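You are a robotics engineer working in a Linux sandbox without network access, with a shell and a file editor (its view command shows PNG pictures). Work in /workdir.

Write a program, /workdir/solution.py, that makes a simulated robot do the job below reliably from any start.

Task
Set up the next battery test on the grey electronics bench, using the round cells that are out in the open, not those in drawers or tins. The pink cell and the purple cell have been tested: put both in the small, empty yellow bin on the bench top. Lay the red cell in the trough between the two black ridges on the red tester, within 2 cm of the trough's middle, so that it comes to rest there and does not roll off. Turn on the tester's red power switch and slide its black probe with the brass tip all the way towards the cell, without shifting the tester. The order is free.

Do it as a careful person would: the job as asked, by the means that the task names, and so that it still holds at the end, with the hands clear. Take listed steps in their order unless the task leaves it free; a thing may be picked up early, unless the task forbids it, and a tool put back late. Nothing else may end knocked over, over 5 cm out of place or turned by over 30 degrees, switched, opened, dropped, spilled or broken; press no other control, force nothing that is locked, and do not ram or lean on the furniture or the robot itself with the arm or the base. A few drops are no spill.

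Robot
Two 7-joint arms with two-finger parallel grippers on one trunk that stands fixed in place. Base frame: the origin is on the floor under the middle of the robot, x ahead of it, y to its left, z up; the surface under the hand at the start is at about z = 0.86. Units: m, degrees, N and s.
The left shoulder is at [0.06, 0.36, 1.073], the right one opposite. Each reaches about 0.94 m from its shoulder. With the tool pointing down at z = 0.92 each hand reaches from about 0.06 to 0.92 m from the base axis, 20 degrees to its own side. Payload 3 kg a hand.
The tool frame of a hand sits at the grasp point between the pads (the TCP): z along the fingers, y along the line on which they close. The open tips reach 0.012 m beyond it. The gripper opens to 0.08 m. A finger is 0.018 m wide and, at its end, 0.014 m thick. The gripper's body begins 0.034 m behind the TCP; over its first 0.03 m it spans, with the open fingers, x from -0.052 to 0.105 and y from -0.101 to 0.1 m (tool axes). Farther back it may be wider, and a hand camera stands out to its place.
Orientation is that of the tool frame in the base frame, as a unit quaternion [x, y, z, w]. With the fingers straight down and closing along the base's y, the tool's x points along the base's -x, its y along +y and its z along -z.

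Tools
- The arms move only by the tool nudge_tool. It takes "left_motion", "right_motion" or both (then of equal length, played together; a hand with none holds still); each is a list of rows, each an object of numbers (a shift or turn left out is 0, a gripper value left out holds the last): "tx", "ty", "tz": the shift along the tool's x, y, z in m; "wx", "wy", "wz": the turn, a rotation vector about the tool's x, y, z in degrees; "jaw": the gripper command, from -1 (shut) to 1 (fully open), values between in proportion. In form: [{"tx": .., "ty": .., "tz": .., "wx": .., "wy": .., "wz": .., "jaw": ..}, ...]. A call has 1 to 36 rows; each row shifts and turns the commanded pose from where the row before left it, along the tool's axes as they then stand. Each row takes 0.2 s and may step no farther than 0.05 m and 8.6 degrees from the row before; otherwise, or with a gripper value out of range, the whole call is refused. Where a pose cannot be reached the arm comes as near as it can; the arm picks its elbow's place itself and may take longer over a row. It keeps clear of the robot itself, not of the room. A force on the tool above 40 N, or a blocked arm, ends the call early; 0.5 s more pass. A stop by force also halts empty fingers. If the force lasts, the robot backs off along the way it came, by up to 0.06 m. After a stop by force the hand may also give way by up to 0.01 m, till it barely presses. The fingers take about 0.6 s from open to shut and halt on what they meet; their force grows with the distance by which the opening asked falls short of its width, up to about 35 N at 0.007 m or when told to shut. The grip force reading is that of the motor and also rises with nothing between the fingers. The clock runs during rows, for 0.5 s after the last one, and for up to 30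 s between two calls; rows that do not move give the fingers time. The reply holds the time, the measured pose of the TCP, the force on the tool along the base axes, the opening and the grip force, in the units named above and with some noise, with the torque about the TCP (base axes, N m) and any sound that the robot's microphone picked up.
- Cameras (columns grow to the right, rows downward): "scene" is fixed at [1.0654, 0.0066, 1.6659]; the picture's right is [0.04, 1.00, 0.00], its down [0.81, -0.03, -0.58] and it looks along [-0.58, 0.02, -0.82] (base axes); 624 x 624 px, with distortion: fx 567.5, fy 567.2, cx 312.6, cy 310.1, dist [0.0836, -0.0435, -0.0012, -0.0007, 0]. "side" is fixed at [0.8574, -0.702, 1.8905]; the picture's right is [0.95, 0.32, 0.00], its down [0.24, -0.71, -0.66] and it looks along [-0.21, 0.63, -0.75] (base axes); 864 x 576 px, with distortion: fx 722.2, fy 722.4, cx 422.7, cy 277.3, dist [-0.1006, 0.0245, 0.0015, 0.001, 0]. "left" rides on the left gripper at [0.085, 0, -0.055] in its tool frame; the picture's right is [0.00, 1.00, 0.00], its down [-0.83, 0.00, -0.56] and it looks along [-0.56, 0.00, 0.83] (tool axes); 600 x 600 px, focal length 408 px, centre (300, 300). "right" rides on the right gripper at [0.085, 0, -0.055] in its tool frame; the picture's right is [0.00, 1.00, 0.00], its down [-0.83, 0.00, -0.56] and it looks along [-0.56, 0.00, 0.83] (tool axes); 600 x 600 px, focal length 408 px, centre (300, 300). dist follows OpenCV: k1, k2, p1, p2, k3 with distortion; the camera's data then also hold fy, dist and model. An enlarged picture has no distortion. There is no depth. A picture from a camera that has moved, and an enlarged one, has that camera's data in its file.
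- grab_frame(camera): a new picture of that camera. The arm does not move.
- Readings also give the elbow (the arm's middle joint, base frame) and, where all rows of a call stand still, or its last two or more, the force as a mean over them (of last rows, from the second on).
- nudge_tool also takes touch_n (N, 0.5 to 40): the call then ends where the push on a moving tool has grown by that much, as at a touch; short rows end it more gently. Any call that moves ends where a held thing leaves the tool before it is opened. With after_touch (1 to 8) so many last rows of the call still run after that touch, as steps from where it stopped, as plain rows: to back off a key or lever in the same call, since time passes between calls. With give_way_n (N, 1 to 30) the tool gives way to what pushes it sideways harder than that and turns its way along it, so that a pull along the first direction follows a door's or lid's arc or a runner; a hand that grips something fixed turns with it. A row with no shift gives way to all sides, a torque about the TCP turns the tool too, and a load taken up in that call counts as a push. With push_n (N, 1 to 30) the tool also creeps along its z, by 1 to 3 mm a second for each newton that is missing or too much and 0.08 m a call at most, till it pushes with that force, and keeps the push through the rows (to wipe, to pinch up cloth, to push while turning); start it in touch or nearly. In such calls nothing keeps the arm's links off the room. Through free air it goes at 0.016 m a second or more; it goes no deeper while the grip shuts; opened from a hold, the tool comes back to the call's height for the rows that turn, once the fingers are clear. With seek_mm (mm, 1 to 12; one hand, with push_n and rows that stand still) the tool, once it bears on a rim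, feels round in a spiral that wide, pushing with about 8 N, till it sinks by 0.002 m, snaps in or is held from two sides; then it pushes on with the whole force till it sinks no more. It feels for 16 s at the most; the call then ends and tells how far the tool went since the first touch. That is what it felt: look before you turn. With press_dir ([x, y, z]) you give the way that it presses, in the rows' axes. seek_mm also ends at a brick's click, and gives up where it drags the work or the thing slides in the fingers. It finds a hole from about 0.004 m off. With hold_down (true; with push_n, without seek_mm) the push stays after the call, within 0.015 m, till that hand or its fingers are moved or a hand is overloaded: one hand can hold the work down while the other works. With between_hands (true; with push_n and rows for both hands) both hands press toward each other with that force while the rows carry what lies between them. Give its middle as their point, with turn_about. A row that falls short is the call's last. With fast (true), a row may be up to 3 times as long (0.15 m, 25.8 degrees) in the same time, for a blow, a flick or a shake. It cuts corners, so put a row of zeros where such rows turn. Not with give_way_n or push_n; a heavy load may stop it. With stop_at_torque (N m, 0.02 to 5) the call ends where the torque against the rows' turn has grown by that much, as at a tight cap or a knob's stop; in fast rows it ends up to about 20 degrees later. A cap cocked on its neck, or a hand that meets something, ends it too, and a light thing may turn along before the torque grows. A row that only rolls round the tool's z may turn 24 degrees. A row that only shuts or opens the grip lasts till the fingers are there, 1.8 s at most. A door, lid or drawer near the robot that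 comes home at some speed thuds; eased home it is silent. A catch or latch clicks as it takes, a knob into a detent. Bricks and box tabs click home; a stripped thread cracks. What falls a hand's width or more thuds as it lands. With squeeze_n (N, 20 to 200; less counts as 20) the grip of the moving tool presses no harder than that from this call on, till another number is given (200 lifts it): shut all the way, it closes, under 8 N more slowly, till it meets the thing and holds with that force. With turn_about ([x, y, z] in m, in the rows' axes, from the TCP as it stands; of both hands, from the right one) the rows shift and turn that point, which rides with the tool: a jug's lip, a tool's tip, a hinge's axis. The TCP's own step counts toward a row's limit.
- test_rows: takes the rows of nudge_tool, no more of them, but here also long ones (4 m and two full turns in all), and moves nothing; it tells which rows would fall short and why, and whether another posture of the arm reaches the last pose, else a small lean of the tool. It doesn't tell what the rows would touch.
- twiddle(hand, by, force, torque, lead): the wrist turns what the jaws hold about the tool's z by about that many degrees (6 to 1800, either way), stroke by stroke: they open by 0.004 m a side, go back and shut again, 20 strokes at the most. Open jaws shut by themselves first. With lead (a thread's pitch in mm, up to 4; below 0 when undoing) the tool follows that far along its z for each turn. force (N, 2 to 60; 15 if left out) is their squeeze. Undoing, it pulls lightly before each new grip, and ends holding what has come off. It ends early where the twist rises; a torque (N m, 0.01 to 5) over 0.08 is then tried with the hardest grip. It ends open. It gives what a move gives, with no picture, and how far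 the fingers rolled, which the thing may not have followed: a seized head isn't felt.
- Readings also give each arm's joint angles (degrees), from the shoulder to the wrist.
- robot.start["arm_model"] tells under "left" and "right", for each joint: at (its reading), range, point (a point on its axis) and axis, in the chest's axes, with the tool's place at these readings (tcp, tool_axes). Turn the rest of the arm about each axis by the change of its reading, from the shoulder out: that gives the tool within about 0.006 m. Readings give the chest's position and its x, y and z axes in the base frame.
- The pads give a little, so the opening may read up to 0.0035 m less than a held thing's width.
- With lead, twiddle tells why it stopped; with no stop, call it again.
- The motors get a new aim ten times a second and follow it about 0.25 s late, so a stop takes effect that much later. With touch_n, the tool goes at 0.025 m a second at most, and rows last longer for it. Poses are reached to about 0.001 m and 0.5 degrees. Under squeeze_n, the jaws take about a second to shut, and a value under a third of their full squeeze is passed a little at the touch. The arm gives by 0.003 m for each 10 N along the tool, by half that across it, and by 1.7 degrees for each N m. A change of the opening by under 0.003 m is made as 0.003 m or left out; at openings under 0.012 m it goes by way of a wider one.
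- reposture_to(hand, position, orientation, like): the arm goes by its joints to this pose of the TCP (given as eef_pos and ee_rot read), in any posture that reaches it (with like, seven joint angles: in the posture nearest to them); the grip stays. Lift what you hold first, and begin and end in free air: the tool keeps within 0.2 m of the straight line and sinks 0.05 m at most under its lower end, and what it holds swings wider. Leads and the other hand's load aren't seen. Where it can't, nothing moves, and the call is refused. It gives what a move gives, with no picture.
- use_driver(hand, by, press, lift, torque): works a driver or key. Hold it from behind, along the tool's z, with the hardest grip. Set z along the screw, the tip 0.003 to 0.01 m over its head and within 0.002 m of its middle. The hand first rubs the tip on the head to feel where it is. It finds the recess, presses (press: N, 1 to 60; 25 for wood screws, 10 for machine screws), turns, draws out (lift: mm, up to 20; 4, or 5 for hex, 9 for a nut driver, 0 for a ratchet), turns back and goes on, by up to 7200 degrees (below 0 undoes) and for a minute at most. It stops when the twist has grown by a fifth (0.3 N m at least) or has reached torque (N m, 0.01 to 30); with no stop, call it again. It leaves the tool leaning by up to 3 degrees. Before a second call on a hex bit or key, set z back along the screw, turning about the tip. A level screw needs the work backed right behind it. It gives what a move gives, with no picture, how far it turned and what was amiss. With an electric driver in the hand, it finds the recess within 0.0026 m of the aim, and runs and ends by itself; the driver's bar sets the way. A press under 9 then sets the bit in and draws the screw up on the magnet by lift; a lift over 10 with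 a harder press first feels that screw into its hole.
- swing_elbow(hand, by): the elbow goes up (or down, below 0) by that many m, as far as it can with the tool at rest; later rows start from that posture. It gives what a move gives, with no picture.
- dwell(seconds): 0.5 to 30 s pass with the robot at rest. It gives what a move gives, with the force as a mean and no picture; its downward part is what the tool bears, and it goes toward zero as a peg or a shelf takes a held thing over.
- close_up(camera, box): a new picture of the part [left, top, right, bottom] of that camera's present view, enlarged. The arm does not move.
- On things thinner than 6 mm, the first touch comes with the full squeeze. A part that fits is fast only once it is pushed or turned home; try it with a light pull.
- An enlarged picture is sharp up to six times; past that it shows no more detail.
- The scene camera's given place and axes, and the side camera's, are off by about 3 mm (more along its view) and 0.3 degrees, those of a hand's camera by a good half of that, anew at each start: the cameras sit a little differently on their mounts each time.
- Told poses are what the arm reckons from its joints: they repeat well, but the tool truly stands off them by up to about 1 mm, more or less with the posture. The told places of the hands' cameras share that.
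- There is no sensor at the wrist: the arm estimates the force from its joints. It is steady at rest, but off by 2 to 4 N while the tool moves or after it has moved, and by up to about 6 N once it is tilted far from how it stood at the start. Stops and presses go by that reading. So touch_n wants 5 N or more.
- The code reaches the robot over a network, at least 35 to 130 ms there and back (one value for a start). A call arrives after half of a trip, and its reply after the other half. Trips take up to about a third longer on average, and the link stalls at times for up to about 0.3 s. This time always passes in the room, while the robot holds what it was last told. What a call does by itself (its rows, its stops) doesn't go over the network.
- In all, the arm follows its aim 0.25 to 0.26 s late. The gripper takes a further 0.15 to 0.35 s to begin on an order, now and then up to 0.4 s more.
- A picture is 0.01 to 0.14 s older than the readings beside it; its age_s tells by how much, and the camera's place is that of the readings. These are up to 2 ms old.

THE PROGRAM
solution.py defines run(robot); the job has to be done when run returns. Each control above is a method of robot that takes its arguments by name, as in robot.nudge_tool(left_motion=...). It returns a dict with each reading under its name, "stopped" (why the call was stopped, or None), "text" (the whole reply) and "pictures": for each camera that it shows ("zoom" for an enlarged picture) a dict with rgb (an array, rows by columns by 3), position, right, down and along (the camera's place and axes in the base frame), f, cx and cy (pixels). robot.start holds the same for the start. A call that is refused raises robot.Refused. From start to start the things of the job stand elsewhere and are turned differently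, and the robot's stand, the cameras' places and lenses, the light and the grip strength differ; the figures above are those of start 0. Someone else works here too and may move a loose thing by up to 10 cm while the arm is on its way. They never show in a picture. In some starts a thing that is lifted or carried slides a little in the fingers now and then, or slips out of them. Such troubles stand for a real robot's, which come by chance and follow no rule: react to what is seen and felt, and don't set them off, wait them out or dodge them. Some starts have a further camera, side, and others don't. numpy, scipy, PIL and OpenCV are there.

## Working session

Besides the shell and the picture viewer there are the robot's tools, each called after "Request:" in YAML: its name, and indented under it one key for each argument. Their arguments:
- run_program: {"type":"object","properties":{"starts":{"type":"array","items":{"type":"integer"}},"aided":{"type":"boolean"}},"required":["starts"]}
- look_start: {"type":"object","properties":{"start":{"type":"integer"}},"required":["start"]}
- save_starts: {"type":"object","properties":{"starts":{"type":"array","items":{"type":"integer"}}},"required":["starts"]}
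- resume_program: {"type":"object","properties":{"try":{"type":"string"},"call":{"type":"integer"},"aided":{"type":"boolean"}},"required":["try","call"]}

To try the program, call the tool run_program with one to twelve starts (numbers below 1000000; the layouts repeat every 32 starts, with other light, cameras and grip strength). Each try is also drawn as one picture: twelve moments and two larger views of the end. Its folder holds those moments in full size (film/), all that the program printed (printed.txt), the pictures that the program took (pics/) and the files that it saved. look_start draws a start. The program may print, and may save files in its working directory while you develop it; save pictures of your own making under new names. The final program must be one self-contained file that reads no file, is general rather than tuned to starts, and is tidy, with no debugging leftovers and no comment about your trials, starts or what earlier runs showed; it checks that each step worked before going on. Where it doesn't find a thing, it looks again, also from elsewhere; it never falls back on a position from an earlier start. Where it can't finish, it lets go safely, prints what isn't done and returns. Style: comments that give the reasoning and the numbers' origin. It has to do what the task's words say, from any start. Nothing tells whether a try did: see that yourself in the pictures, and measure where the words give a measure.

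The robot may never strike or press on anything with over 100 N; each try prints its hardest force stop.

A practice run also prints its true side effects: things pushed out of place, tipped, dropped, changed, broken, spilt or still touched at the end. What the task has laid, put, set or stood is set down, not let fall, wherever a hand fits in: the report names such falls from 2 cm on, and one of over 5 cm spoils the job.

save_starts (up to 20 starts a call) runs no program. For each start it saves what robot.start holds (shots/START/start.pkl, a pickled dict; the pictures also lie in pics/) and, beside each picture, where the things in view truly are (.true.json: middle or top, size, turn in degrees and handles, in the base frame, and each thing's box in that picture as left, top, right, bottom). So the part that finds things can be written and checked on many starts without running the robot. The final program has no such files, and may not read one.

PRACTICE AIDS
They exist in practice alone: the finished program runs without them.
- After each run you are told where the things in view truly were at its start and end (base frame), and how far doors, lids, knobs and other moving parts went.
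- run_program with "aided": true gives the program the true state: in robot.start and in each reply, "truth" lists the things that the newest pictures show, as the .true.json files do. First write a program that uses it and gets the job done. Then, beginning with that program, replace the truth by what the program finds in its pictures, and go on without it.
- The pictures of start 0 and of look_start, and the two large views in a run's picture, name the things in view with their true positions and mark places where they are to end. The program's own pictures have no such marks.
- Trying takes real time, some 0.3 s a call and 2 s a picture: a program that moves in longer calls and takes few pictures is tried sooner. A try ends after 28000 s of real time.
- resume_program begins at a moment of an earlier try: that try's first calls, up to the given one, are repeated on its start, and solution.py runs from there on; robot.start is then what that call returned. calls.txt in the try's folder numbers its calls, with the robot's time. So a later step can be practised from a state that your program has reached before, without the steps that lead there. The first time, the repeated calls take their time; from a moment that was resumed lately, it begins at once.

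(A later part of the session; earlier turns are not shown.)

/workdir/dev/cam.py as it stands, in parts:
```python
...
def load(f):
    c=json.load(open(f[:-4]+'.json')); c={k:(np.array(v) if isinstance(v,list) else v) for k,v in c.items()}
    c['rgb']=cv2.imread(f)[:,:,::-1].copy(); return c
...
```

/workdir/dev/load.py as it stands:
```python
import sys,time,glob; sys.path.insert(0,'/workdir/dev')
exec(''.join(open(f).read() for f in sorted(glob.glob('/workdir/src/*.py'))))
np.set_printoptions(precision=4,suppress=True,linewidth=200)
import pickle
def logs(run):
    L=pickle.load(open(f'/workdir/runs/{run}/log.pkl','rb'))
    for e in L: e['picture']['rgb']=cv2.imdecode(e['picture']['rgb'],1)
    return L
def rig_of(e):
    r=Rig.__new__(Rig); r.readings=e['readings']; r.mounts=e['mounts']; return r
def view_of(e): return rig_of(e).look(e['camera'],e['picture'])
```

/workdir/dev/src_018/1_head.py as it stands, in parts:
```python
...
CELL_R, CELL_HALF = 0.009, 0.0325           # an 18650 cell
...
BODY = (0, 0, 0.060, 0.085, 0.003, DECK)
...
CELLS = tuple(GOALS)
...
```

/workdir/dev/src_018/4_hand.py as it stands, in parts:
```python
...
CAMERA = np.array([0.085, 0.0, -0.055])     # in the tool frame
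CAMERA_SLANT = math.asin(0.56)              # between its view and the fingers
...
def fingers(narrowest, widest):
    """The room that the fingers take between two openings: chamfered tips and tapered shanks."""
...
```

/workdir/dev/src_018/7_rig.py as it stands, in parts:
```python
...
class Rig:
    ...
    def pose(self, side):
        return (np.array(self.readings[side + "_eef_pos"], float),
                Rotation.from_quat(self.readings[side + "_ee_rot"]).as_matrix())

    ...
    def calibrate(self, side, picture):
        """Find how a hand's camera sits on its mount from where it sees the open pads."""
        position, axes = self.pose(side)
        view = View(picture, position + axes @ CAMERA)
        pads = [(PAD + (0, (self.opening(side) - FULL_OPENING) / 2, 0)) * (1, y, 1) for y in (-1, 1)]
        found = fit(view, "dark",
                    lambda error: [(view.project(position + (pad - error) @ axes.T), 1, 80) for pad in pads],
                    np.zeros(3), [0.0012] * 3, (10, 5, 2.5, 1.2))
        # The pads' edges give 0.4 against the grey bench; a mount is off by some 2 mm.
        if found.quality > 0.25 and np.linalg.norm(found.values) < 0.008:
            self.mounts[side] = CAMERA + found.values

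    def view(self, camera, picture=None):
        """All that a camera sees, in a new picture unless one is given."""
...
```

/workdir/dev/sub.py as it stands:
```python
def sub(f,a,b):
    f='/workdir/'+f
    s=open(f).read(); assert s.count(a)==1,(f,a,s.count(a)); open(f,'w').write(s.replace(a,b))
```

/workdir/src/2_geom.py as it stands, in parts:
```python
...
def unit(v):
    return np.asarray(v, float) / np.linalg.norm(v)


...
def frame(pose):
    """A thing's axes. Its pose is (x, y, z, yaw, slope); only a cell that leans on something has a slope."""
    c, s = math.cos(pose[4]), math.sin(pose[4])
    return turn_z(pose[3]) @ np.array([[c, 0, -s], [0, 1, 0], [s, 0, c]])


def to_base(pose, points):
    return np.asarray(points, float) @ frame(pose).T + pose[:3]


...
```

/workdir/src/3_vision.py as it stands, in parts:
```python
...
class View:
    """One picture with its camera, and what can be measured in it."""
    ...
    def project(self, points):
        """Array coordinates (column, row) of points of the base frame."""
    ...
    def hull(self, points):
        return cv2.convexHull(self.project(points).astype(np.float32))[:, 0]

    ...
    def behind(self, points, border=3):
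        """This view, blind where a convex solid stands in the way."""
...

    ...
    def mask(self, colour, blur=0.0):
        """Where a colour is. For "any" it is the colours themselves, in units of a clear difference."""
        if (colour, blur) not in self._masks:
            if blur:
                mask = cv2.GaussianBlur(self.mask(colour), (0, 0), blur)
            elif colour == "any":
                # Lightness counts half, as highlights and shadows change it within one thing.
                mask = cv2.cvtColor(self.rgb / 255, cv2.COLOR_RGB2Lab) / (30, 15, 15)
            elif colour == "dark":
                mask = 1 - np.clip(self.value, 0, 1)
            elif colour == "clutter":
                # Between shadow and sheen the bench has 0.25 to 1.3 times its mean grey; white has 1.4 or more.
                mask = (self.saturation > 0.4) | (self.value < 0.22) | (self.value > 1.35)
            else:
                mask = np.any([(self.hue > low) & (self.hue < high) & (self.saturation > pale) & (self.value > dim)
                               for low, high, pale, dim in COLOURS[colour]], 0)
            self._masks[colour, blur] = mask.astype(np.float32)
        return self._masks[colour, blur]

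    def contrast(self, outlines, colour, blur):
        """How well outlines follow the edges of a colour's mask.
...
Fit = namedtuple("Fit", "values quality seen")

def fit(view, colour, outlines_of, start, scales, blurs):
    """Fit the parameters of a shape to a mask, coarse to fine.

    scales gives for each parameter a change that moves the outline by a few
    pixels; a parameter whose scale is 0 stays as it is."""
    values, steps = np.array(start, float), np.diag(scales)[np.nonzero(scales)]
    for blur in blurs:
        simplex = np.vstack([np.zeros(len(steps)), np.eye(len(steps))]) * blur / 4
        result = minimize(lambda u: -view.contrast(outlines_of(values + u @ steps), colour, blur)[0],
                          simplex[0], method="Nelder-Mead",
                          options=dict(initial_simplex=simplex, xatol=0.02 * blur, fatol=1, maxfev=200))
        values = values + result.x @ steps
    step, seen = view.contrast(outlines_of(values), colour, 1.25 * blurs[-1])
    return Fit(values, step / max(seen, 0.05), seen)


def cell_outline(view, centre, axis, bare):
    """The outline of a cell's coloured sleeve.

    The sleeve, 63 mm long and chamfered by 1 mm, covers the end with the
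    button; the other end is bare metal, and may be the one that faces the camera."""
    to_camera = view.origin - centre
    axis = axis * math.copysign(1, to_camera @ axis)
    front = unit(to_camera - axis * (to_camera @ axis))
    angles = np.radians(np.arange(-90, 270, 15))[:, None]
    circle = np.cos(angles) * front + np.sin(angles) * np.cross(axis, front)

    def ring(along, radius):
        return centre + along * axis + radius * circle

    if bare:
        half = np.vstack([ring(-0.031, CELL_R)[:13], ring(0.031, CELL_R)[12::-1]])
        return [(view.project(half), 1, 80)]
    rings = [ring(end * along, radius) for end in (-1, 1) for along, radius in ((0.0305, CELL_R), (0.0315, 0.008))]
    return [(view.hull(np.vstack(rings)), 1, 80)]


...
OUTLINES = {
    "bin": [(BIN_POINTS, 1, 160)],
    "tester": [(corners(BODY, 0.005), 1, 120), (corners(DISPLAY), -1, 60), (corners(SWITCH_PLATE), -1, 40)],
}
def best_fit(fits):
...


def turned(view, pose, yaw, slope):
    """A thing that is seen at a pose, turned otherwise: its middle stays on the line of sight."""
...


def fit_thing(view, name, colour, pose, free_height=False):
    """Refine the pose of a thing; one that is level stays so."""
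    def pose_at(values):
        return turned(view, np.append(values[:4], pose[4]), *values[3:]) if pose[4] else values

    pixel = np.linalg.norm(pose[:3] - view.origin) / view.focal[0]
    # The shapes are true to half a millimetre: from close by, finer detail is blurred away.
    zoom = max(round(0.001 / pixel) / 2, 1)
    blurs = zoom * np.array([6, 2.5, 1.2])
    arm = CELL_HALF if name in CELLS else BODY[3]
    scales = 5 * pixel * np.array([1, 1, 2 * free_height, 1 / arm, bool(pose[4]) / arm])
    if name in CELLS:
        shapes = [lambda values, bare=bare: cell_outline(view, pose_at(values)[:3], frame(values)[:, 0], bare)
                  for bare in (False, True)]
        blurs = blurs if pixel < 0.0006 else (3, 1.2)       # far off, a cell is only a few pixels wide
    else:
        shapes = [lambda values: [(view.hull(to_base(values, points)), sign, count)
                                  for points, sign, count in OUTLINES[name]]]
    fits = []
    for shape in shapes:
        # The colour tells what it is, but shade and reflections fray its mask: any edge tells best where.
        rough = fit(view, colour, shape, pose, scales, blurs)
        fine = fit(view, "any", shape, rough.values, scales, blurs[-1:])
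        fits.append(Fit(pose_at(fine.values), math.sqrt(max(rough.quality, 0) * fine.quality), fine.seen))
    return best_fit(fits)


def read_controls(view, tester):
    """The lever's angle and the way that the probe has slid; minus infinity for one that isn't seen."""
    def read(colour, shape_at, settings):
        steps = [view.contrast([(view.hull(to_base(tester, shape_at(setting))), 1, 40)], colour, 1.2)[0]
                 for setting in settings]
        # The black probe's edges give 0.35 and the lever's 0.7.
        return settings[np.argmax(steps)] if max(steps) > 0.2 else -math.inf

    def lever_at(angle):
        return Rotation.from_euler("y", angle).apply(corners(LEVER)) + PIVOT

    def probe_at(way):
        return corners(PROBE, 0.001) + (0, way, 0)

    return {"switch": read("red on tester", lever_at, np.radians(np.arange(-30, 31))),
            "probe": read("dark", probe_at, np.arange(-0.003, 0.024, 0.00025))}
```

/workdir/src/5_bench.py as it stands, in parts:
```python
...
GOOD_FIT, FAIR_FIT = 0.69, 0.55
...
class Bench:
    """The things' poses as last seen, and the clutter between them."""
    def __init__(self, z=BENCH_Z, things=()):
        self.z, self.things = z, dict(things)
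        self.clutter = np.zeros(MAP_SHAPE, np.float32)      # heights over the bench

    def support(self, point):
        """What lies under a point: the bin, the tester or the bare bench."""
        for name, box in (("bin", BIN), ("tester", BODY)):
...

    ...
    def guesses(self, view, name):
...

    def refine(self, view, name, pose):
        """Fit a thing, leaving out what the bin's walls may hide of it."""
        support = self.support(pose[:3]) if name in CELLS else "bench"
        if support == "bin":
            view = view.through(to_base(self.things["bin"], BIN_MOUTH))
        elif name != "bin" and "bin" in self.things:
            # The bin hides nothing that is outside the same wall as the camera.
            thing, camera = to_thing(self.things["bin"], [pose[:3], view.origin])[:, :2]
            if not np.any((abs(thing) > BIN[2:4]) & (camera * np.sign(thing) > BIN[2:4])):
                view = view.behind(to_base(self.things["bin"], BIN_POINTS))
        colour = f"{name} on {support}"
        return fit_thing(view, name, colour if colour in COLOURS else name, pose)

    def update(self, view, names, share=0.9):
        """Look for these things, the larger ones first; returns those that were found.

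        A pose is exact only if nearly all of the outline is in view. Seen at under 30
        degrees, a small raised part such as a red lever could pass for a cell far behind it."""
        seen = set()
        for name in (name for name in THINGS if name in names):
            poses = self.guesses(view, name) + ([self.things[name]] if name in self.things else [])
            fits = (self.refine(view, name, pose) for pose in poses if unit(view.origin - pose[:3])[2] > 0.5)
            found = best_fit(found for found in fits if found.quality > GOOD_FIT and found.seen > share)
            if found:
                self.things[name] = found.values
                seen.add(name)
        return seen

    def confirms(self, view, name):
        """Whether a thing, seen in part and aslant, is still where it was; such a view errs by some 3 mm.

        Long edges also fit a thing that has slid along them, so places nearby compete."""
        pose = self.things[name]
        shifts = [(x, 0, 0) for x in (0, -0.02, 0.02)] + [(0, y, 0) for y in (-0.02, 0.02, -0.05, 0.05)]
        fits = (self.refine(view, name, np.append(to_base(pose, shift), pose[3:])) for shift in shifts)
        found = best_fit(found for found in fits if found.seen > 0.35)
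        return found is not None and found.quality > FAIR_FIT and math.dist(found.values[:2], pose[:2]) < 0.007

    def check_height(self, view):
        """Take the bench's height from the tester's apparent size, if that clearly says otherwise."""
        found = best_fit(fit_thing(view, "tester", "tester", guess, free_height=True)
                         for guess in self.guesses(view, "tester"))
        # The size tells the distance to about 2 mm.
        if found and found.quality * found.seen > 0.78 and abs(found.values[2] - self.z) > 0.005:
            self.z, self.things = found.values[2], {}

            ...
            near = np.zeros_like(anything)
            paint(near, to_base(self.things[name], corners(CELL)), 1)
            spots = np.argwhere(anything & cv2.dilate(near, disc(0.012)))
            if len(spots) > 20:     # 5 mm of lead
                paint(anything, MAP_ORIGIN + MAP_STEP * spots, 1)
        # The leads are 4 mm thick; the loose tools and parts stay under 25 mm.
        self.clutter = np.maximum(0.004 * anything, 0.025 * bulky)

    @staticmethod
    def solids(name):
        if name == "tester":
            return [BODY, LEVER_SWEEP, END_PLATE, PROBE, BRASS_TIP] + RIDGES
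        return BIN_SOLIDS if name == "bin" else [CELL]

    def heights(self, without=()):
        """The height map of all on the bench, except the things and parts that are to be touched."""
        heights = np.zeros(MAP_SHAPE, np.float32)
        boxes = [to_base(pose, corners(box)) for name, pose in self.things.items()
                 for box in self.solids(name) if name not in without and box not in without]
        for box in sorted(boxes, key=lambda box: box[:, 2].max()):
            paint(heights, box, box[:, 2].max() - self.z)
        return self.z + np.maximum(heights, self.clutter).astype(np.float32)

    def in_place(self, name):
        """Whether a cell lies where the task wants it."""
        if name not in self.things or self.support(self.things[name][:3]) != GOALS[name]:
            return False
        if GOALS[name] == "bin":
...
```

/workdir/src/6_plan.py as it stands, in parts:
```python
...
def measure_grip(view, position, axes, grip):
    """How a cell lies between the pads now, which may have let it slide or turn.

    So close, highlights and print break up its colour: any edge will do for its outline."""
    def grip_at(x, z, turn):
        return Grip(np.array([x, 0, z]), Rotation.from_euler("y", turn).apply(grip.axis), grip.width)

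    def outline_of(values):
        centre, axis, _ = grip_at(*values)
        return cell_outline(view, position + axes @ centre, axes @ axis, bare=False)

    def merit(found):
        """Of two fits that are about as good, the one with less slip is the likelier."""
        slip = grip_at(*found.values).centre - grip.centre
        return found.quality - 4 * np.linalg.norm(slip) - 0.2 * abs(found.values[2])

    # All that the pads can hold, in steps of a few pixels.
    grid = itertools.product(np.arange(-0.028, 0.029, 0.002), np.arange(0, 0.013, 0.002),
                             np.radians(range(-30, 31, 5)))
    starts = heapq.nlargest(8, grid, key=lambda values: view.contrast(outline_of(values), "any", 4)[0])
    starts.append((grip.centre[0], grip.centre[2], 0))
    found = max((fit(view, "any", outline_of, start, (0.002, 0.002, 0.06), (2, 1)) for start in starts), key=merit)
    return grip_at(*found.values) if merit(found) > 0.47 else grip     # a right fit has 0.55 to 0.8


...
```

```bash
cd /workdir && cat >> dev/load.py <<'E'
import json,os
def pic_of(f):
    p=json.load(open(f[:-4]+'.json')); p['rgb']=cv2.imread(f)[:,:,::-1].copy(); return p
def view_file(f,opening=0.08):
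    p=pic_of(f); v=View(p)
    if 'left' in f or 'right' in f:
        r,d,a=v.axes; c=math.cos(CAMERA_SLANT)
        axes=np.array([-c*d-0.56*a,r,-0.56*d+c*a]).T; pos=v.origin-axes@CAMERA
        for part in fingers(opening,opening): v=v.behind(pos+part@axes.T)
    return v
E
python3 - <<'E'
exec(open('/workdir/dev/sub.py').read())
sub('src/5_bench.py','''    def refine(self, view, name, pose):''','''    @staticmethod
    def leanings(view, name, pose):
        """The likeliest poses of a cell that is seen about at a pose, should it lean on something."""
        def merit(pose):
            return view.contrast(cell_outline(view, pose[:3], frame(pose)[:, 0], bare=False), name, 3)[0]

        # A leaning cell looks shorter, and may be at either end of a lying one's outline.
        poses = [turned(view, np.append(to_base(pose, (x, 0, 0)), pose[3:]), *np.radians((yaw, slope)))
                 for x in (-0.012, 0, 0.012) for yaw in range(0, 360, 20) for slope in (30, 50, 70)]
        return heapq.nlargest(2, poses, key=merit)

    def refine(self, view, name, pose):''')
E
cat > dev/t_lean.py <<'E'
exec(open('/workdir/dev/load.py').read())
out=[]
for run in sys.argv[2:]:
    for f in sorted(glob.glob(f'/workdir/runs/{run}/pics/*.png')):
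        if f.endswith(('scene.png','side.png')) or '/000_' in f: continue
        j=json.load(open(f[:-4]+'.json'))
        if j['along'][2]>-0.99: continue
        v=view_file(f); B=Bench(); B.update(v,('bin','tester'),0.6)
        for name in CELLS:
            t0=time.time()
            gs=[g for g in B.guesses(v,name) if unit(v.origin-g[:3])[2]>0.5]
            ly=best_fit(x for x in (B.refine(v,name,g) for g in gs) if x.seen>0.9)
            t1=time.time()
            le=best_fit(x for x in (B.refine(v,name,p) for g in gs for p in B.leanings(v,name,g)) if x.seen>0.9)
            t2=time.time()
            ql=ly.quality if ly else 0; qe=le.quality if le else 0
            if max(ql,qe)>0.5:
                out.append((run,os.path.basename(f),name,ql,qe,le.values if le else None,B.support(le.values[:3]) if le else ''))
                if sys.argv[1]=='v' and (name=='pink' or qe>ql+0.01): print(run,os.path.basename(f),name,len(gs),'%.2f %.2f'%(ql,qe),le and (le.values[:3],np.degrees(le.values[3:]).round()),'%.2f %.2f'%(t1-t0,t2-t1),flush=True)
if sys.argv[1]!='v': pickle.dump(out,open(sys.argv[1],'wb'))
E
python3 dev/t_lean.py v 018_start23
```

```text
018_start23 007_left.png pink 1 0.00 0.80 (array([0.668 , 0.1398, 0.8934]), array([266.,  67.])) 0.30 0.13
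018_start23 009_left.png pink 1 0.58 0.81 (array([0.6683, 0.1402, 0.8935]), array([265.,  68.])) 0.30 0.12
018_start23 011_left.png pink 1 0.00 0.75 (array([0.6668, 0.1398, 0.8934]), array([259.,  67.])) 0.32 0.12
018_start23 015_left.png pink 1 0.59 0.81 (array([0.6678, 0.1401, 0.8935]), array([263.,  68.])) 0.32 0.14
018_start23 018_left.png pink 1 0.00 0.77 (array([0.6692, 0.1468, 0.8931]), array([259.,  86.])) 0.17 0.16
018_start23 018_left.png red 2 0.38 0.84 (array([0.7932, 0.4512, 0.8934]), array([225.,  67.])) 0.22 0.30
018_start23 020_left.png red 1 0.00 0.81 (array([0.5628, 0.0837, 0.885 ]), array([279.,  32.])) 0.30 0.16
018_start23 023_left.png pink 1 0.77 0.84 (array([0.6724, 0.1385, 0.8933]), array([283.,  66.])) 0.17 0.14
018_start23 023_left.png purple 1 0.84 0.86 (array([0.5677, 0.1984, 0.8802]), array([-2., 21.])) 0.16 0.15
018_start23 029_left.png pink 1 0.00 0.80 (array([0.6679, 0.1394, 0.8935]), array([266.,  68.])) 0.30 0.14
018_start23 031_left.png pink 1 0.58 0.81 (array([0.6675, 0.1395, 0.8935]), array([261.,  67.])) 0.30 0.14
018_start23 033_left.png pink 1 0.00 0.79 (array([0.6686, 0.1333, 0.8913]), array([269.,  53.])) 0.31 0.14
018_start23 037_left.png pink 1 0.59 0.81 (array([0.6675, 0.1398, 0.8935]), array([263.,  68.])) 0.30 0.13
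018_start23 039_left.png pink 1 0.00 0.78 (array([0.669 , 0.1476, 0.8928]), array([245.,  88.])) 0.18 0.15
018_start23 039_left.png red 2 0.37 0.83 (array([0.7926, 0.4508, 0.8934]), array([223.,  67.])) 0.20 0.29
018_start23 042_left.png red 1 0.00 0.83 (array([0.5627, 0.0876, 0.8831]), array([276.,  28.])) 0.31 0.15
018_start23 045_left.png pink 1 0.77 0.83 (array([0.672 , 0.1384, 0.8933]), array([281.,  65.])) 0.17 0.13
018_start23 045_left.png purple 1 0.84 0.86 (array([0.5672, 0.1983, 0.8801]), array([-1., 21.])) 0.17 0.15
018_start23 045_left.png red 2 0.00 0.83 (array([0.7805, 0.4602, 0.8919]), array([280.,  56.])) 0.22 0.26
018_start23 065_left.png pink 1 0.00 0.77 (array([0.6692, 0.141 , 0.8935]), array([268.,  68.])) 0.32 0.14
018_start23 067_left.png pink 1 0.00 0.81 (array([0.6694, 0.1347, 0.8913]), array([270.,  53.])) 0.31 0.14
018_start23 069_left.png pink 1 0.00 0.74 (array([0.6672, 0.1404, 0.8934]), array([260.,  66.])) 0.31 0.14
018_start23 073_left.png pink 1 0.00 0.81 (array([0.6681, 0.1404, 0.8934]), array([264.,  67.])) 0.30 0.13
018_start23 075_left.png pink 1 0.00 0.81 (array([0.6692, 0.1462, 0.8934]), array([258.,  82.])) 0.17 0.16
018_start23 075_left.png red 2 0.79 0.85 (array([0.7951, 0.455 , 0.892 ]), array([223.,  56.])) 0.21 0.27
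018_start23 078_left.png red 1 0.00 0.81 (array([0.5629, 0.0751, 0.8881]), array([282.,  41.])) 0.30 0.14
018_start23 080_left.png pink 1 0.72 0.82 (array([0.6688, 0.1353, 0.8877]), array([43., 40.])) 0.30 0.13
018_start23 080_left.png purple 2 0.82 0.84 (array([0.6561, 0.0519, 0.8818]), array([16., 16.])) 0.32 0.31
018_start23 080_left.png red 1 0.00 0.77 (array([0.5755, 0.1138, 0.8902]), array([40., 48.])) 0.30 0.14
018_start23 099_left.png pink 1 0.00 0.79 (array([0.6706, 0.1399, 0.8934]), array([277.,  67.])) 0.31 0.13
018_start23 101_left.png pink 1 0.58 0.81 (array([0.668 , 0.1404, 0.8934]), array([263.,  67.])) 0.28 0.13
018_start23 104_left.png pink 1 0.00 0.73 (array([0.6667, 0.1384, 0.8936]), array([259.,  70.])) 0.29 0.12
018_start23 108_left.png pink 1 0.00 0.81 (array([0.6683, 0.1402, 0.8934]), array([264.,  67.])) 0.29 0.13
018_start23 110_left.png pink 1 0.84 0.87 (array([0.6702, 0.1365, 0.8922]), array([270.,  57.])) 0.16 0.14
018_start23 110_left.png purple 1 0.00 0.57 (array([0.6511, 0.0566, 0.8846]), array([34., 31.])) 0.17 0.14
018_start23 110_left.png red 1 0.30 0.85 (array([0.7899, 0.4539, 0.8934]), array([251.,  66.])) 0.17 0.12
018_start23 115_left.png pink 1 0.00 0.78 (array([0.6707, 0.1396, 0.8934]), array([277.,  66.])) 0.28 0.11
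018_start23 117_left.png pink 1 0.58 0.81 (array([0.6679, 0.14  , 0.8935]), array([263.,  67.])) 0.30 0.12
018_start23 119_left.png pink 1 0.00 0.75 (array([0.6667, 0.14  , 0.8934]), array([259.,  66.])) 0.29 0.13
018_start23 123_left.png pink 1 0.58 0.81 (array([0.6682, 0.14  , 0.8935]), array([263.,  67.])) 0.28 0.12
018_start23 125_left.png pink 1 0.00 0.76 (array([0.6707, 0.1436, 0.8884]), array([81., 42.])) 0.15 0.12
018_start23 125_left.png red 1 0.35 0.84 (array([0.7895, 0.4528, 0.8934]), array([250.,  67.])) 0.15 0.12
018_start23 127_left.png purple 2 0.00 0.73 (array([0.6726, 0.0416, 0.8961]), array([257.,  57.])) 0.32 0.30
018_start23 130_left.png pink 1 0.73 0.85 (array([0.6685, 0.1363, 0.8857]), array([35., 34.])) 0.16 0.11
018_start23 130_left.png purple 1 0.00 0.61 (array([0.6716, 0.0564, 0.8894]), array([21., 45.])) 0.16 0.13
018_start23 130_left.png red 1 0.80 0.84 (array([0.8392, 0.0347, 0.9228]), array([286.,  61.])) 0.16 0.15
018_start23 134_right.png purple 1 0.00 0.60 (array([0.6473, 0.0456, 0.893 ]), array([323.,  62.])) 0.17 0.14
018_start23 136_right.png pink 1 0.56 0.81 (array([0.6673, 0.1419, 0.8932]), array([254.,  64.])) 0.30 0.14
018_start23 136_right.png red 1 0.00 0.64 (array([0.8204, 0.0058, 0.9213]), array([166.,  53.])) 0.29 0.13
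018_start23 138_right.png pink 1 0.00 0.80 (array([0.6702, 0.1425, 0.8934]), array([278.,  66.])) 0.29 0.13
018_start23 140_right.png pink 1 0.00 0.78 (array([0.6676, 0.1426, 0.8933]), array([260.,  66.])) 0.28 0.15
018_start23 144_right.png pink 1 0.59 0.82 (array([0.6689, 0.1415, 0.8934]), array([265.,  66.])) 0.29 0.11
018_start23 148_left.png pink 1 0.81 0.86 (array([0.6702, 0.1394, 0.8934]), array([271.,  67.])) 0.15 0.11
018_start23 148_left.png red 2 0.29 0.83 (array([0.7893, 0.455 , 0.893 ]), array([254.,  63.])) 0.20 0.26
018_start23 152_left.png pink 1 0.00 0.79 (array([0.6707, 0.1398, 0.8934]), array([277.,  66.])) 0.30 0.12
018_start23 154_left.png pink 1 0.59 0.81 (array([0.668 , 0.1401, 0.8934]), array([263.,  67.])) 0.29 0.13
018_start23 157_left.png pink 1 0.00 0.75 (array([0.6667, 0.1398, 0.8934]), array([259.,  66.])) 0.30 0.13
018_start23 161_left.png pink 1 0.58 0.80 (array([0.6679, 0.1404, 0.8935]), array([263.,  67.])) 0.29 0.13
018_start23 163_left.png pink 1 0.00 0.82 (array([0.6702, 0.1437, 0.8885]), array([81., 42.])) 0.17 0.13
018_start23 163_left.png red 1 0.36 0.84 (array([0.7889, 0.4526, 0.8934]), array([250.,  67.])) 0.17 0.13
018_start23 165_left.png purple 2 0.00 0.72 (array([0.6726, 0.0415, 0.8962]), array([258.,  57.])) 0.32 0.28
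018_start23 168_left.png pink 1 0.73 0.84 (array([0.6749, 0.1389, 0.8934]), array([296.,  66.])) 0.16 0.14
018_start23 168_left.png purple 1 0.00 0.63 (array([0.6719, 0.0575, 0.8937]), array([49., 76.])) 0.17 0.14
018_start23 168_left.png red 1 0.82 0.83 (array([0.8394, 0.0347, 0.922 ]), array([282.,  56.])) 0.16 0.16
018_start23 170_left.png pink 1 0.00 0.79 (array([0.67  , 0.1392, 0.8934]), array([276.,  67.])) 0.29 0.13
018_start23 172_left.png pink 1 0.58 0.81 (array([0.6674, 0.1397, 0.8934]), array([261.,  67.])) 0.29 0.13
018_start23 174_left.png pink 1 0.00 0.76 (array([0.6662, 0.1395, 0.8934]), array([259.,  67.])) 0.31 0.13
018_start23 178_left.png pink 1 0.59 0.81 (array([0.6674, 0.1396, 0.8935]), array([263.,  67.])) 0.30 0.13
018_start23 180_left.png pink 1 0.85 0.87 (array([0.6705, 0.1397, 0.8933]), array([276.,  66.])) 0.17 0.16
018_start23 180_left.png purple 1 0.00 0.64 (array([0.6747, 0.0664, 0.8922]), array([101.,  57.])) 0.17 0.14
018_start23 180_left.png red 1 0.32 0.84 (array([0.7889, 0.4519, 0.8935]), array([247.,  68.])) 0.17 0.14
018_start23 182_left.png purple 1 0.46 0.51 (array([0.6608, 0.0484, 0.8834]), array([ 5., 28.])) 0.17 0.19
018_start23 184_left.png pink 1 0.00 0.80 (array([0.6702, 0.1394, 0.8934]), array([276.,  67.])) 0.30 0.15
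018_start23 187_left.png pink 1 0.58 0.81 (array([0.6673, 0.1394, 0.8935]), array([263.,  67.])) 0.29 0.13
018_start23 189_left.png pink 1 0.00 0.76 (array([0.6665, 0.1395, 0.8934]), array([259.,  67.])) 0.30 0.13
018_start23 193_left.png pink 1 0.59 0.81 (array([0.6677, 0.1395, 0.8935]), array([263.,  67.])) 0.28 0.12
018_start23 195_left.png pink 1 0.85 0.85 (array([0.6704, 0.1392, 0.8934]), array([277.,  67.])) 0.17 0.15
018_start23 195_left.png purple 1 0.00 0.66 (array([0.6726, 0.0666, 0.8924]), array([102.,  58.])) 0.17 0.16
018_start23 195_left.png red 1 0.32 0.85 (array([0.7889, 0.4516, 0.8935]), array([247.,  68.])) 0.17 0.15
018_start23 197_left.png purple 2 0.00 0.70 (array([0.6728, 0.0413, 0.8961]), array([258.,  57.])) 0.35 0.30
018_start23 199_left.png pink 1 0.74 0.85 (array([0.6746, 0.1394, 0.8934]), array([296.,  66.])) 0.18 0.14
018_start23 199_left.png purple 1 0.00 0.64 (array([0.6561, 0.0522, 0.8802]), array([17., 21.])) 0.17 0.14
018_start23 199_left.png red 1 0.81 0.84 (array([0.8392, 0.0333, 0.9233]), array([288.,  65.])) 0.17 0.16
018_start23 204_right.png purple 1 0.00 0.61 (array([0.648 , 0.0449, 0.893 ]), array([324.,  63.])) 0.17 0.16
018_start23 206_right.png pink 1 0.56 0.82 (array([0.6675, 0.1418, 0.8931]), array([255.,  63.])) 0.30 0.13
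018_start23 208_right.png pink 1 0.00 0.79 (array([0.6704, 0.1426, 0.8934]), array([277.,  66.])) 0.28 0.12
018_start23 211_right.png pink 1 0.00 0.78 (array([0.6677, 0.143 , 0.8933]), array([261.,  66.])) 0.28 0.13
018_start23 215_right.png pink 1 0.59 0.82 (array([0.6687, 0.1414, 0.8934]), array([264.,  66.])) 0.28 0.15
018_start23 218_left.png pink 1 0.81 0.86 (array([0.6701, 0.1392, 0.8934]), array([271.,  67.])) 0.16 0.13
018_start23 218_left.png red 2 0.29 0.83 (array([0.7909, 0.4561, 0.8923]), array([241.,  58.])) 0.19 0.26
018_start23 224_left.png pink 1 0.00 0.79 (array([0.671 , 0.1395, 0.8934]), array([277.,  66.])) 0.28 0.12
018_start23 224_left.png purple 2 0.74 0.76 (array([0.6555, 0.0508, 0.8867]), array([12., 27.])) 0.31 0.33
018_start23 226_left.png pink 1 0.59 0.82 (array([0.6678, 0.1397, 0.8935]), array([263.,  67.])) 0.27 0.12
018_start23 228_left.png pink 1 0.00 0.74 (array([0.6669, 0.14  , 0.8934]), array([259.,  67.])) 0.28 0.11
018_start23 232_left.png pink 1 0.58 0.82 (array([0.6678, 0.1401, 0.8935]), array([263.,  68.])) 0.28 0.13
018_start23 234_left.png pink 1 0.00 0.76 (array([0.6704, 0.1451, 0.889 ]), array([80., 44.])) 0.15 0.13
018_start23 234_left.png red 1 0.36 0.84 (array([0.789 , 0.4526, 0.8935]), array([250.,  67.])) 0.16 0.13
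018_start23 236_left.png purple 2 0.00 0.73 (array([0.676 , 0.042 , 0.8964]), array([265.,  59.])) 0.31 0.31
018_start23 238_left.png pink 1 0.73 0.84 (array([0.6683, 0.1362, 0.8853]), array([35., 33.])) 0.16 0.11
018_start23 238_left.png purple 1 0.00 0.63 (array([0.6719, 0.0564, 0.8894]), array([23., 45.])) 0.17 0.13
018_start23 238_left.png red 1 0.81 0.84 (array([0.8395, 0.0336, 0.9233]), array([286.,  66.])) 0.15 0.13
018_start23 240_left.png pink 1 0.00 0.78 (array([0.6703, 0.1393, 0.8934]), array([277.,  67.])) 0.29 0.13
018_start23 243_left.png pink 1 0.58 0.82 (array([0.6672, 0.1398, 0.8935]), array([262.,  68.])) 0.30 0.12
018_start23 245_left.png pink 1 0.00 0.74 (array([0.6663, 0.1397, 0.8934]), array([259.,  67.])) 0.32 0.13
018_start23 249_left.png pink 1 0.59 0.82 (array([0.6676, 0.1396, 0.8935]), array([263.,  68.])) 0.29 0.13
018_start23 251_left.png pink 1 0.85 0.86 (array([0.6704, 0.1391, 0.8935]), array([278.,  68.])) 0.16 0.15
018_start23 251_left.png purple 1 0.00 0.60 (array([0.672 , 0.0657, 0.8921]), array([111.,  57.])) 0.16 0.15
018_start23 251_left.png red 1 0.35 0.84 (array([0.7889, 0.4515, 0.8935]), array([247.,  69.])) 0.17 0.13
018_start23 253_left.png purple 1 0.45 0.52 (array([0.6649, 0.0487, 0.8858]), array([-1., 34.])) 0.17 0.18
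018_start23 255_left.png pink 1 0.00 0.79 (array([0.6701, 0.1393, 0.8934]), array([277.,  67.])) 0.28 0.14
018_start23 257_left.png pink 1 0.60 0.89 (array([0.6684, 0.135 , 0.8922]), array([269.,  57.])) 0.29 0.13
018_start23 259_left.png pink 1 0.00 0.75 (array([0.6661, 0.1392, 0.8934]), array([259.,  67.])) 0.31 0.12
018_start23 263_left.png pink 1 0.58 0.81 (array([0.6674, 0.1394, 0.8934]), array([263.,  67.])) 0.30 0.13
018_start23 265_left.png pink 1 0.85 0.85 (array([0.6675, 0.1258, 0.8715]), array([85.,  4.])) 0.17 0.15
018_start23 265_left.png purple 1 0.00 0.61 (array([0.6716, 0.0659, 0.8922]), array([109.,  57.])) 0.18 0.15
018_start23 265_left.png red 1 0.35 0.84 (array([0.7886, 0.4518, 0.8936]), array([249.,  69.])) 0.18 0.14
```

```bash
cd /workdir && cat > dev/t_lean2.py <<'E'
exec(open('/workdir/dev/load.py').read())
true=np.array([0.669,0.135,0.892,math.radians(-91),math.radians(57)])
rows=[]
for n in ('007_left','009_left','011_left','023_left','033_left','080_left','257_left'):
    v=view_file(f'runs/018_start23/pics/{n}.png'); B=Bench(); B.update(v,('bin','tester'),0.6)
    g=B.guesses(v,'pink')[0]
    le=best_fit(B.refine(v,'pink',p) for p in B.leanings(v,'pink',g)); tr=B.refine(v,'pink',true)
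    print(n,v.origin,le.quality,np.degrees(le.values[3:]),tr.quality,tr.values[:3],np.degrees(tr.values[3:]))
    c=v.project(true[:3]).round().astype(int); k=4; h=35
    col=[]
    for im in (v.rgb,np.dstack([v.mask('pink')*255]*3)):
        t=cv2.resize(im[c[1]-h:c[1]+h,c[0]-h:c[0]+h].astype(np.uint8),None,fx=k,fy=k,interpolation=cv2.INTER_CUBIC)
        for p,colr in ((true,(0,255,0)),(le.values,(0,0,255))):
            o=cell_outline(v,p[:3],frame(p)[:,0],False)[0][0]
            cv2.polylines(t,[((o-c+h+0.5)*k).astype(np.int32)],True,colr,1)
        col.append(t)
    rows.append(np.vstack(col))
cv2.imwrite('/tmp/a.png',np.hstack(rows)[:,:,::-1])
E
python3 dev/t_lean2.py
```

```text
007_left [0.6484 0.0876 1.2593] 0.8048158932076865 [265.5773  67.1704] 0.8042264562000061 [0.6681 0.1399 0.8933] [-94.4723  67.0731]
009_left [0.6447 0.108  1.2593] 0.8054736473016016 [264.8908  67.7363] 0.805277931854045 [0.6683 0.1402 0.8933] [-95.0799  67.6466]
011_left [0.6287 0.007  1.2595] 0.75059791414432 [259.0046  66.5591] 0.7901016795237218 [0.6695 0.133  0.8912] [-89.9545  53.0591]
023_left [0.8253 0.1985 1.2601] 0.8417374662956572 [283.1794  65.7275] 0.8415767797936453 [0.6724 0.1385 0.8931] [-77.3455  65.4666]
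033_left [0.6244 0.0168 1.2607] 0.7919340100540022 [268.6484  52.8621] 0.7902760003026524 [0.669  0.1333 0.8912] [-90.7969  52.968 ]
080_left [0.8264 0.1642 1.2593] 0.8207013616311449 [43.3882 39.829 ] 0.8201317360939597 [0.6724 0.138  0.8932] [-75.8383  65.5541]
257_left [0.629  0.116  1.2599] 0.8852835648666086 [269.153   57.1459] 0.8856721659008527 [0.6685 0.1349 0.892 ] [-90.9245  57.0458]
```

View /tmp/a.png

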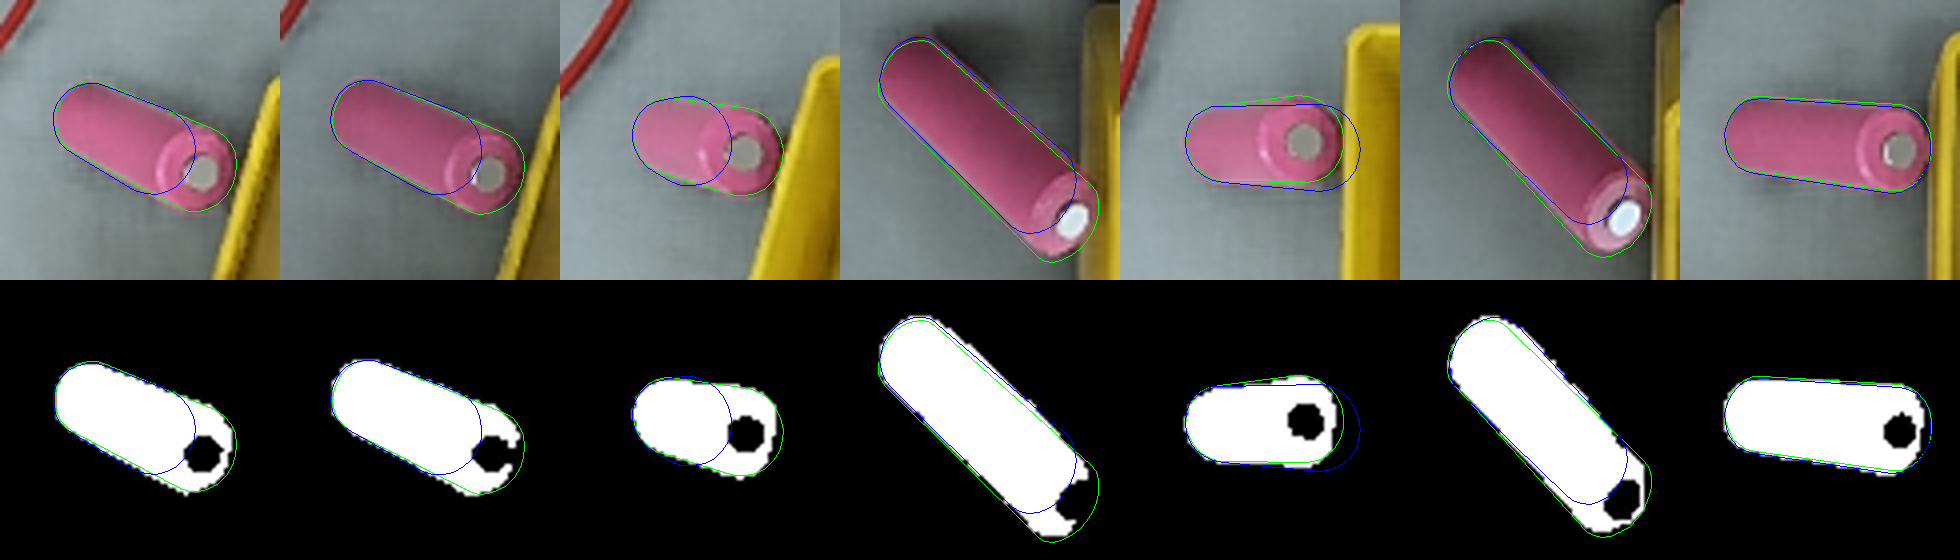

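```bash
cd /workdir && python3 - <<'E'
exec(open('/workdir/dev/sub.py').read())
s=open('src/3_vision.py').read()
a=s.index('def fit(view, colour'); b=s.index('def cell_outline')
s=s[:a]+'''def fit(views, colour, outlines_of, start, scales, blurs):
    """Fit the parameters of a shape to the masks of some views, coarse to fine; the worst view gives the quality.

    scales gives for each parameter a change that moves the outline by a few
    pixels; a parameter whose scale is 0 stays as it is."""
    def contrasts(values, blur):
        return np.array([view.contrast(outlines_of(view, values), colour, blur) for view in views]).T

    values, steps = np.array(start, float), np.diag(scales)[np.nonzero(scales)]
    for blur in blurs:
        simplex = np.vstack([np.zeros(len(steps)), np.eye(len(steps))]) * blur / 4
        result = minimize(lambda u: -contrasts(values + u @ steps, blur)[0].mean(), simplex[0], method="Nelder-Mead",
                          options=dict(initial_simplex=simplex, xatol=0.02 * blur, fatol=1, maxfev=200))
        values = values + result.x @ steps
    step, seen = contrasts(values, 1.25 * blurs[-1])
    return Fit(values, min(step / np.maximum(seen, 0.05)), min(seen))


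'''+s[b:]
a=s.index('def fit_thing('); b=s.index('def read_controls')
s=s[:a]+'''def fit_thing(views, name, colour, pose, free_height=False):
    """Refine the pose of a thing; one that is level stays so."""
    def pose_at(values):
        return turned(views[0], np.append(values[:4], pose[4]), *values[3:]) if pose[4] else values

    pixel = np.linalg.norm(pose[:3] - views[0].origin) / views[0].focal[0]
    # The shapes are true to half a millimetre: from close by, finer detail is blurred away.
    zoom = max(round(0.001 / pixel) / 2, 1)
    blurs = zoom * np.array([6, 2.5, 1.2])
    arm = CELL_HALF if name in CELLS else BODY[3]
    scales = 5 * pixel * np.array([1, 1, 2 * free_height, 1 / arm, bool(pose[4]) / arm])
    if name in CELLS:
        shapes = [lambda view, values, bare=bare: cell_outline(view, pose_at(values)[:3], frame(values)[:, 0], bare)
                  for bare in (False, True)]
        blurs = blurs if pixel < 0.0006 else (3, 1.2)       # far off, a cell is only a few pixels wide
    else:
        shapes = [lambda view, values: [(view.hull(to_base(values, points)), sign, count)
                                        for points, sign, count in OUTLINES[name]]]
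    fits = []
    for shape in shapes:
        # The colour tells what it is, but shade and reflections fray its mask: any edge tells best where.
        rough = fit(views, colour, shape, pose, scales, blurs)
        fine = fit(views, "any", shape, rough.values, scales, blurs[-1:])
        fits.append(Fit(pose_at(fine.values), math.sqrt(max(rough.quality, 0) * fine.quality), fine.seen))
    return best_fit(fits)


def fit_leaning(views, name, poses):
    """Fit a cell that leans on something, where the first of two views shows one about at one of these poses."""
    def merit(pose):
        return sum(view.contrast(cell_outline(view, pose[:3], frame(pose)[:, 0], bare=False), colour, 4)[0]
                   for view in views)

    colour = "whole " + name
    # Foreshortened, it may be at either end of a lying cell's outline.
    grid = [turned(views[0], np.append(to_base(pose, (x, 0, 0)), pose[3:]), *np.radians((yaw, slope)))
            for pose in poses for x in (-0.012, 0, 0.012) for yaw in range(0, 360, 20) for slope in (30, 50, 70)]
    return best_fit(fit_thing(views, name, colour, start) for start in heapq.nlargest(2, grid, key=merit))


'''+s[b:]
open('src/3_vision.py','w').write(s)
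sub('src/3_vision.py','''            elif colour == "clutter":''','''            elif colour.startswith("whole "):
                # A cell's outline is convex, but its button makes a hole or a notch in its colour.
                mask = self.mask(colour.split()[1]).astype(np.uint8)
                for patch in cv2.findContours(mask, cv2.RETR_EXTERNAL, cv2.CHAIN_APPROX_SIMPLE)[0]:
                    cv2.fillConvexPoly(mask, cv2.convexHull(patch), 1)
            elif colour == "clutter":''')
s=open('src/5_bench.py').read()
a=s.index('    @staticmethod\n    def leanings'); b=s.index('    def refine')
s=s[:a]+s[b:]
a=s.index('    def update('); b=s.index('    def confirms')
s=s[:a]+'''    def find_leaning(self, view, name, poses):
        """The fit of a cell that leans on something, or None.

        To one view it may look just like a lying cell, and a lying one that is partly hidden
        may look as if it leans. It takes an earlier view from over 15 degrees away to tell."""
        poses = [pose for pose in poses if self.support(pose[:3]) == "bench"]
        others = [other for other in self.views for pose in poses[:1]
                  if unit(other.origin - pose[:3]) @ unit(view.origin - pose[:3]) < 0.966]
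        for other in others[:2]:
            found = fit_leaning([view, other], name, poses)
            if found.quality > GOOD_FIT and found.seen > 0.8 and 0.3 < found.values[4] < math.pi - 0.3:
                return found
        return None

    def update(self, view, names, share=0.9):
        """Look for these things, the larger ones first; returns those that were found.

        A pose is exact only if nearly all of the outline is in view. Seen at under 30
        degrees, a small raised part such as a red lever could pass for a cell far behind it."""
        seen = set()
        for name in (name for name in THINGS if name in names):
            guesses = [pose for pose in self.guesses(view, name) if unit(view.origin - pose[:3])[2] > 0.5]
            last = [pose for pose in [self.things.get(name)]
                    if pose is not None and not pose[4] and unit(view.origin - pose[:3])[2] > 0.5]
            fits = (self.refine(view, name, pose) for pose in guesses + last)
            found = best_fit(found for found in fits if found.quality > GOOD_FIT and found.seen > share)
            if name in CELLS and not (found and last and math.dist(found.values[:3], last[0][:3]) < 0.005):
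                found = self.find_leaning(view, name, guesses) or found
            if found:
                self.things[name] = found.values
                seen.add(name)
        self.views = [view] + self.views[:3]
        return seen

'''+s[b:]
s=s.replace('fit_thing(view, name, colour if','fit_thing([view], name, colour if').replace('fit_thing(view, "tester"','fit_thing([view], "tester"')
s=s.replace('''# heights over the bench

''','''# heights over the bench
        self.views = []                                     # the last few, newest first

''',1)
open('src/5_bench.py','w').write(s)
sub('src/6_plan.py','''    def outline_of(values):''','''    def outline_of(view, values):''')
sub('src/6_plan.py','view.contrast(outline_of(values), "any", 4)','view.contrast(outline_of(view, values), "any", 4)')
sub('src/6_plan.py','max((fit(view, "any"','max((fit([view], "any"')
sub('src/7_rig.py','''        found = fit(view, "dark",
                    lambda error:''','''        found = fit([view], "dark",
                    lambda view, error:''')
E
cat > dev/t_lean3.py <<'E'
exec(open('/workdir/dev/load.py').read())
_fl=fit_leaning
def fit_leaning(views,name,poses):
    t0=time.time(); f=_fl(views,name,poses)
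    if V or f.quality>0.55 and f.seen>0.8 and f.values[4]>0.3: print('      pair',run,cur,name,'q%.2f s%.2f'%f[1:],f.values[:3],np.degrees(f.values[3:]).round(),'%.1fs'%(time.time()-t0),flush=True)
    return f
V=sys.argv[1]=='v'
for run in sys.argv[2:]:
    B=Bench(); n=0
    for f in sorted(glob.glob(f'/workdir/runs/{run}/pics/*.png')):
        if f.endswith(('scene.png','side.png')) or '/000_' in f: continue
        cur=os.path.basename(f); n+=1
        if n>26: break
        v=view_file(f); names=('bin','tester','pink') if V else THINGS
        seen=B.update(v,names)
        if V: print(cur,v.origin,'pink' in seen and (B.things['pink'][:3],np.degrees(B.things['pink'][3:]).round()))
E
python3 dev/t_lean3.py v 018_start23
```

```text
004_left.png [0.7898 0.0062 1.0994] False
      pair 018_start23 007_left.png pink q0.00 s0.00 [0.6686 0.1348 0.8922] [269.  57.] 0.3s
007_left.png [0.6484 0.0876 1.2593] False
      pair 018_start23 009_left.png pink q0.00 s0.25 [0.6692 0.1326 0.8933] [106.  66.] 0.2s
009_left.png [0.6447 0.108  1.2593] False
      pair 018_start23 011_left.png pink q0.00 s0.00 [0.6688 0.1346 0.8922] [269.  57.] 0.3s
011_left.png [0.6287 0.007  1.2595] False
      pair 018_start23 015_left.png pink q0.00 s0.25 [0.6692 0.1326 0.8931] [113.  64.] 0.2s
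015_left.png [0.6315 0.1089 1.2595] False
      pair 018_start23 018_left.png pink q0.83 s0.80 [0.6694 0.136  0.892 ] [270.  56.] 0.2s
018_left.png [0.6486 0.3378 1.26  ] (array([0.6694, 0.136 , 0.892 ]), array([270.,  56.]))
020_left.png [ 0.6458 -0.1523  1.2594] False
      pair 018_start23 023_left.png pink q0.36 s0.80 [0.6695 0.1356 0.8915] [264.  54.] 0.3s
      pair 018_start23 023_left.png pink q0.83 s0.83 [0.6705 0.1361 0.8924] [272.  58.] 0.3s
023_left.png [0.8253 0.1985 1.2601] (array([0.6705, 0.1361, 0.8924]), array([272.,  58.]))
      pair 018_start23 026_left.png pink q0.64 s1.00 [0.668  0.1341 0.8916] [272.  54.] 0.3s
      pair 018_start23 026_left.png pink q0.51 s0.35 [0.6662 0.1364 0.8918] [271.  55.] 0.3s
026_left.png [0.6287 0.097  1.0439] False
      pair 018_start23 029_left.png pink q0.83 s1.00 [0.6693 0.1343 0.8921] [269.  56.] 0.3s
029_left.png [0.6463 0.1007 1.2606] (array([0.6693, 0.1343, 0.8921]), array([269.,  56.]))
      pair 018_start23 031_left.png pink q0.81 s1.00 [0.6693 0.1344 0.8921] [269.  56.] 0.3s
031_left.png [0.6199 0.12   1.261 ] (array([0.6693, 0.1344, 0.8921]), array([269.,  56.]))
      pair 018_start23 033_left.png pink q0.82 s1.00 [0.6693 0.1344 0.8921] [269.  57.] 0.3s
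033_left.png [0.6244 0.0168 1.2607] (array([0.6693, 0.1344, 0.8921]), array([269.,  57.]))
037_left.png [0.6279 0.1183 1.2607] False
      pair 018_start23 039_left.png pink q0.83 s0.79 [0.6691 0.1356 0.892 ] [270.  56.] 0.3s
      pair 018_start23 039_left.png pink q0.82 s0.79 [0.6691 0.1351 0.892 ] [270.  56.] 0.2s
039_left.png [0.6498 0.341  1.2601] False
042_left.png [ 0.6468 -0.1489  1.2599] False
      pair 018_start23 045_left.png pink q0.43 s1.00 [0.669  0.136  0.8916] [265.  54.] 0.3s
      pair 018_start23 045_left.png pink q0.84 s0.81 [0.6701 0.136  0.8923] [271.  58.] 0.3s
045_left.png [0.8262 0.1992 1.2591] (array([0.6701, 0.136 , 0.8923]), array([271.,  58.]))
048_left.png [0.4752 0.1989 1.0065] False
      pair 018_start23 055_left.png pink q0.00 s0.62 [0.6571 0.1354 0.8906] [241.  50.] 0.4s
      pair 018_start23 055_left.png pink q0.68 s0.59 [0.6701 0.1373 0.8924] [271.  58.] 0.4s
055_left.png [0.5727 0.0326 1.0067] False
      pair 018_start23 065_left.png pink q0.73 s0.61 [0.668  0.1368 0.8924] [273.  58.] 0.3s
      pair 018_start23 065_left.png pink q0.00 s0.78 [0.6691 0.1362 0.8921] [269.  57.] 0.2s
065_left.png [0.665  0.0403 1.259 ] False
      pair 018_start23 067_left.png pink q0.72 s0.61 [0.6679 0.1369 0.8924] [272.  58.] 0.3s
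      pair 018_start23 067_left.png pink q0.00 s0.86 [0.6693 0.1336 0.8933] [111.  65.] 0.2s
067_left.png [0.6365 0.0955 1.2585] False
      pair 018_start23 069_left.png pink q0.67 s0.61 [0.6677 0.1367 0.8924] [272.  58.] 0.3s
      pair 018_start23 069_left.png pink q0.00 s0.79 [0.6695 0.1326 0.8937] [224.  77.] 0.3s
069_left.png [ 0.6339 -0.0025  1.2592] False
      pair 018_start23 073_left.png pink q0.72 s0.61 [0.6679 0.1368 0.8924] [273.  58.] 0.3s
073_left.png [0.6372 0.0998 1.2587] False
      pair 018_start23 075_left.png pink q0.87 s0.73 [0.669  0.1364 0.892 ] [269.  56.] 0.3s
      pair 018_start23 075_left.png pink q0.85 s0.73 [0.669  0.1364 0.8923] [268.  58.] 0.2s
075_left.png [0.6569 0.296  1.2589] False
078_left.png [ 0.6443 -0.176   1.2582] False
      pair 018_start23 080_left.png pink q0.00 s0.00 [0.6702 0.1348 0.8924] [271.  58.] 0.3s
      pair 018_start23 080_left.png pink q0.84 s0.71 [0.6699 0.1353 0.8921] [269.  57.] 0.2s
080_left.png [0.8264 0.1642 1.2593] (array([0.6575, 0.1283, 0.869 ]), array([59.,  0.]))
      pair 018_start23 083_left.png pink q0.60 s0.34 [0.6693 0.1337 0.8921] [270.  56.] 0.4s
      pair 018_start23 083_left.png pink q0.00 s0.00 [0.6646 0.1458 0.8832] [139.  28.] 0.3s
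083_left.png [0.555  0.2068 0.9904] False
```

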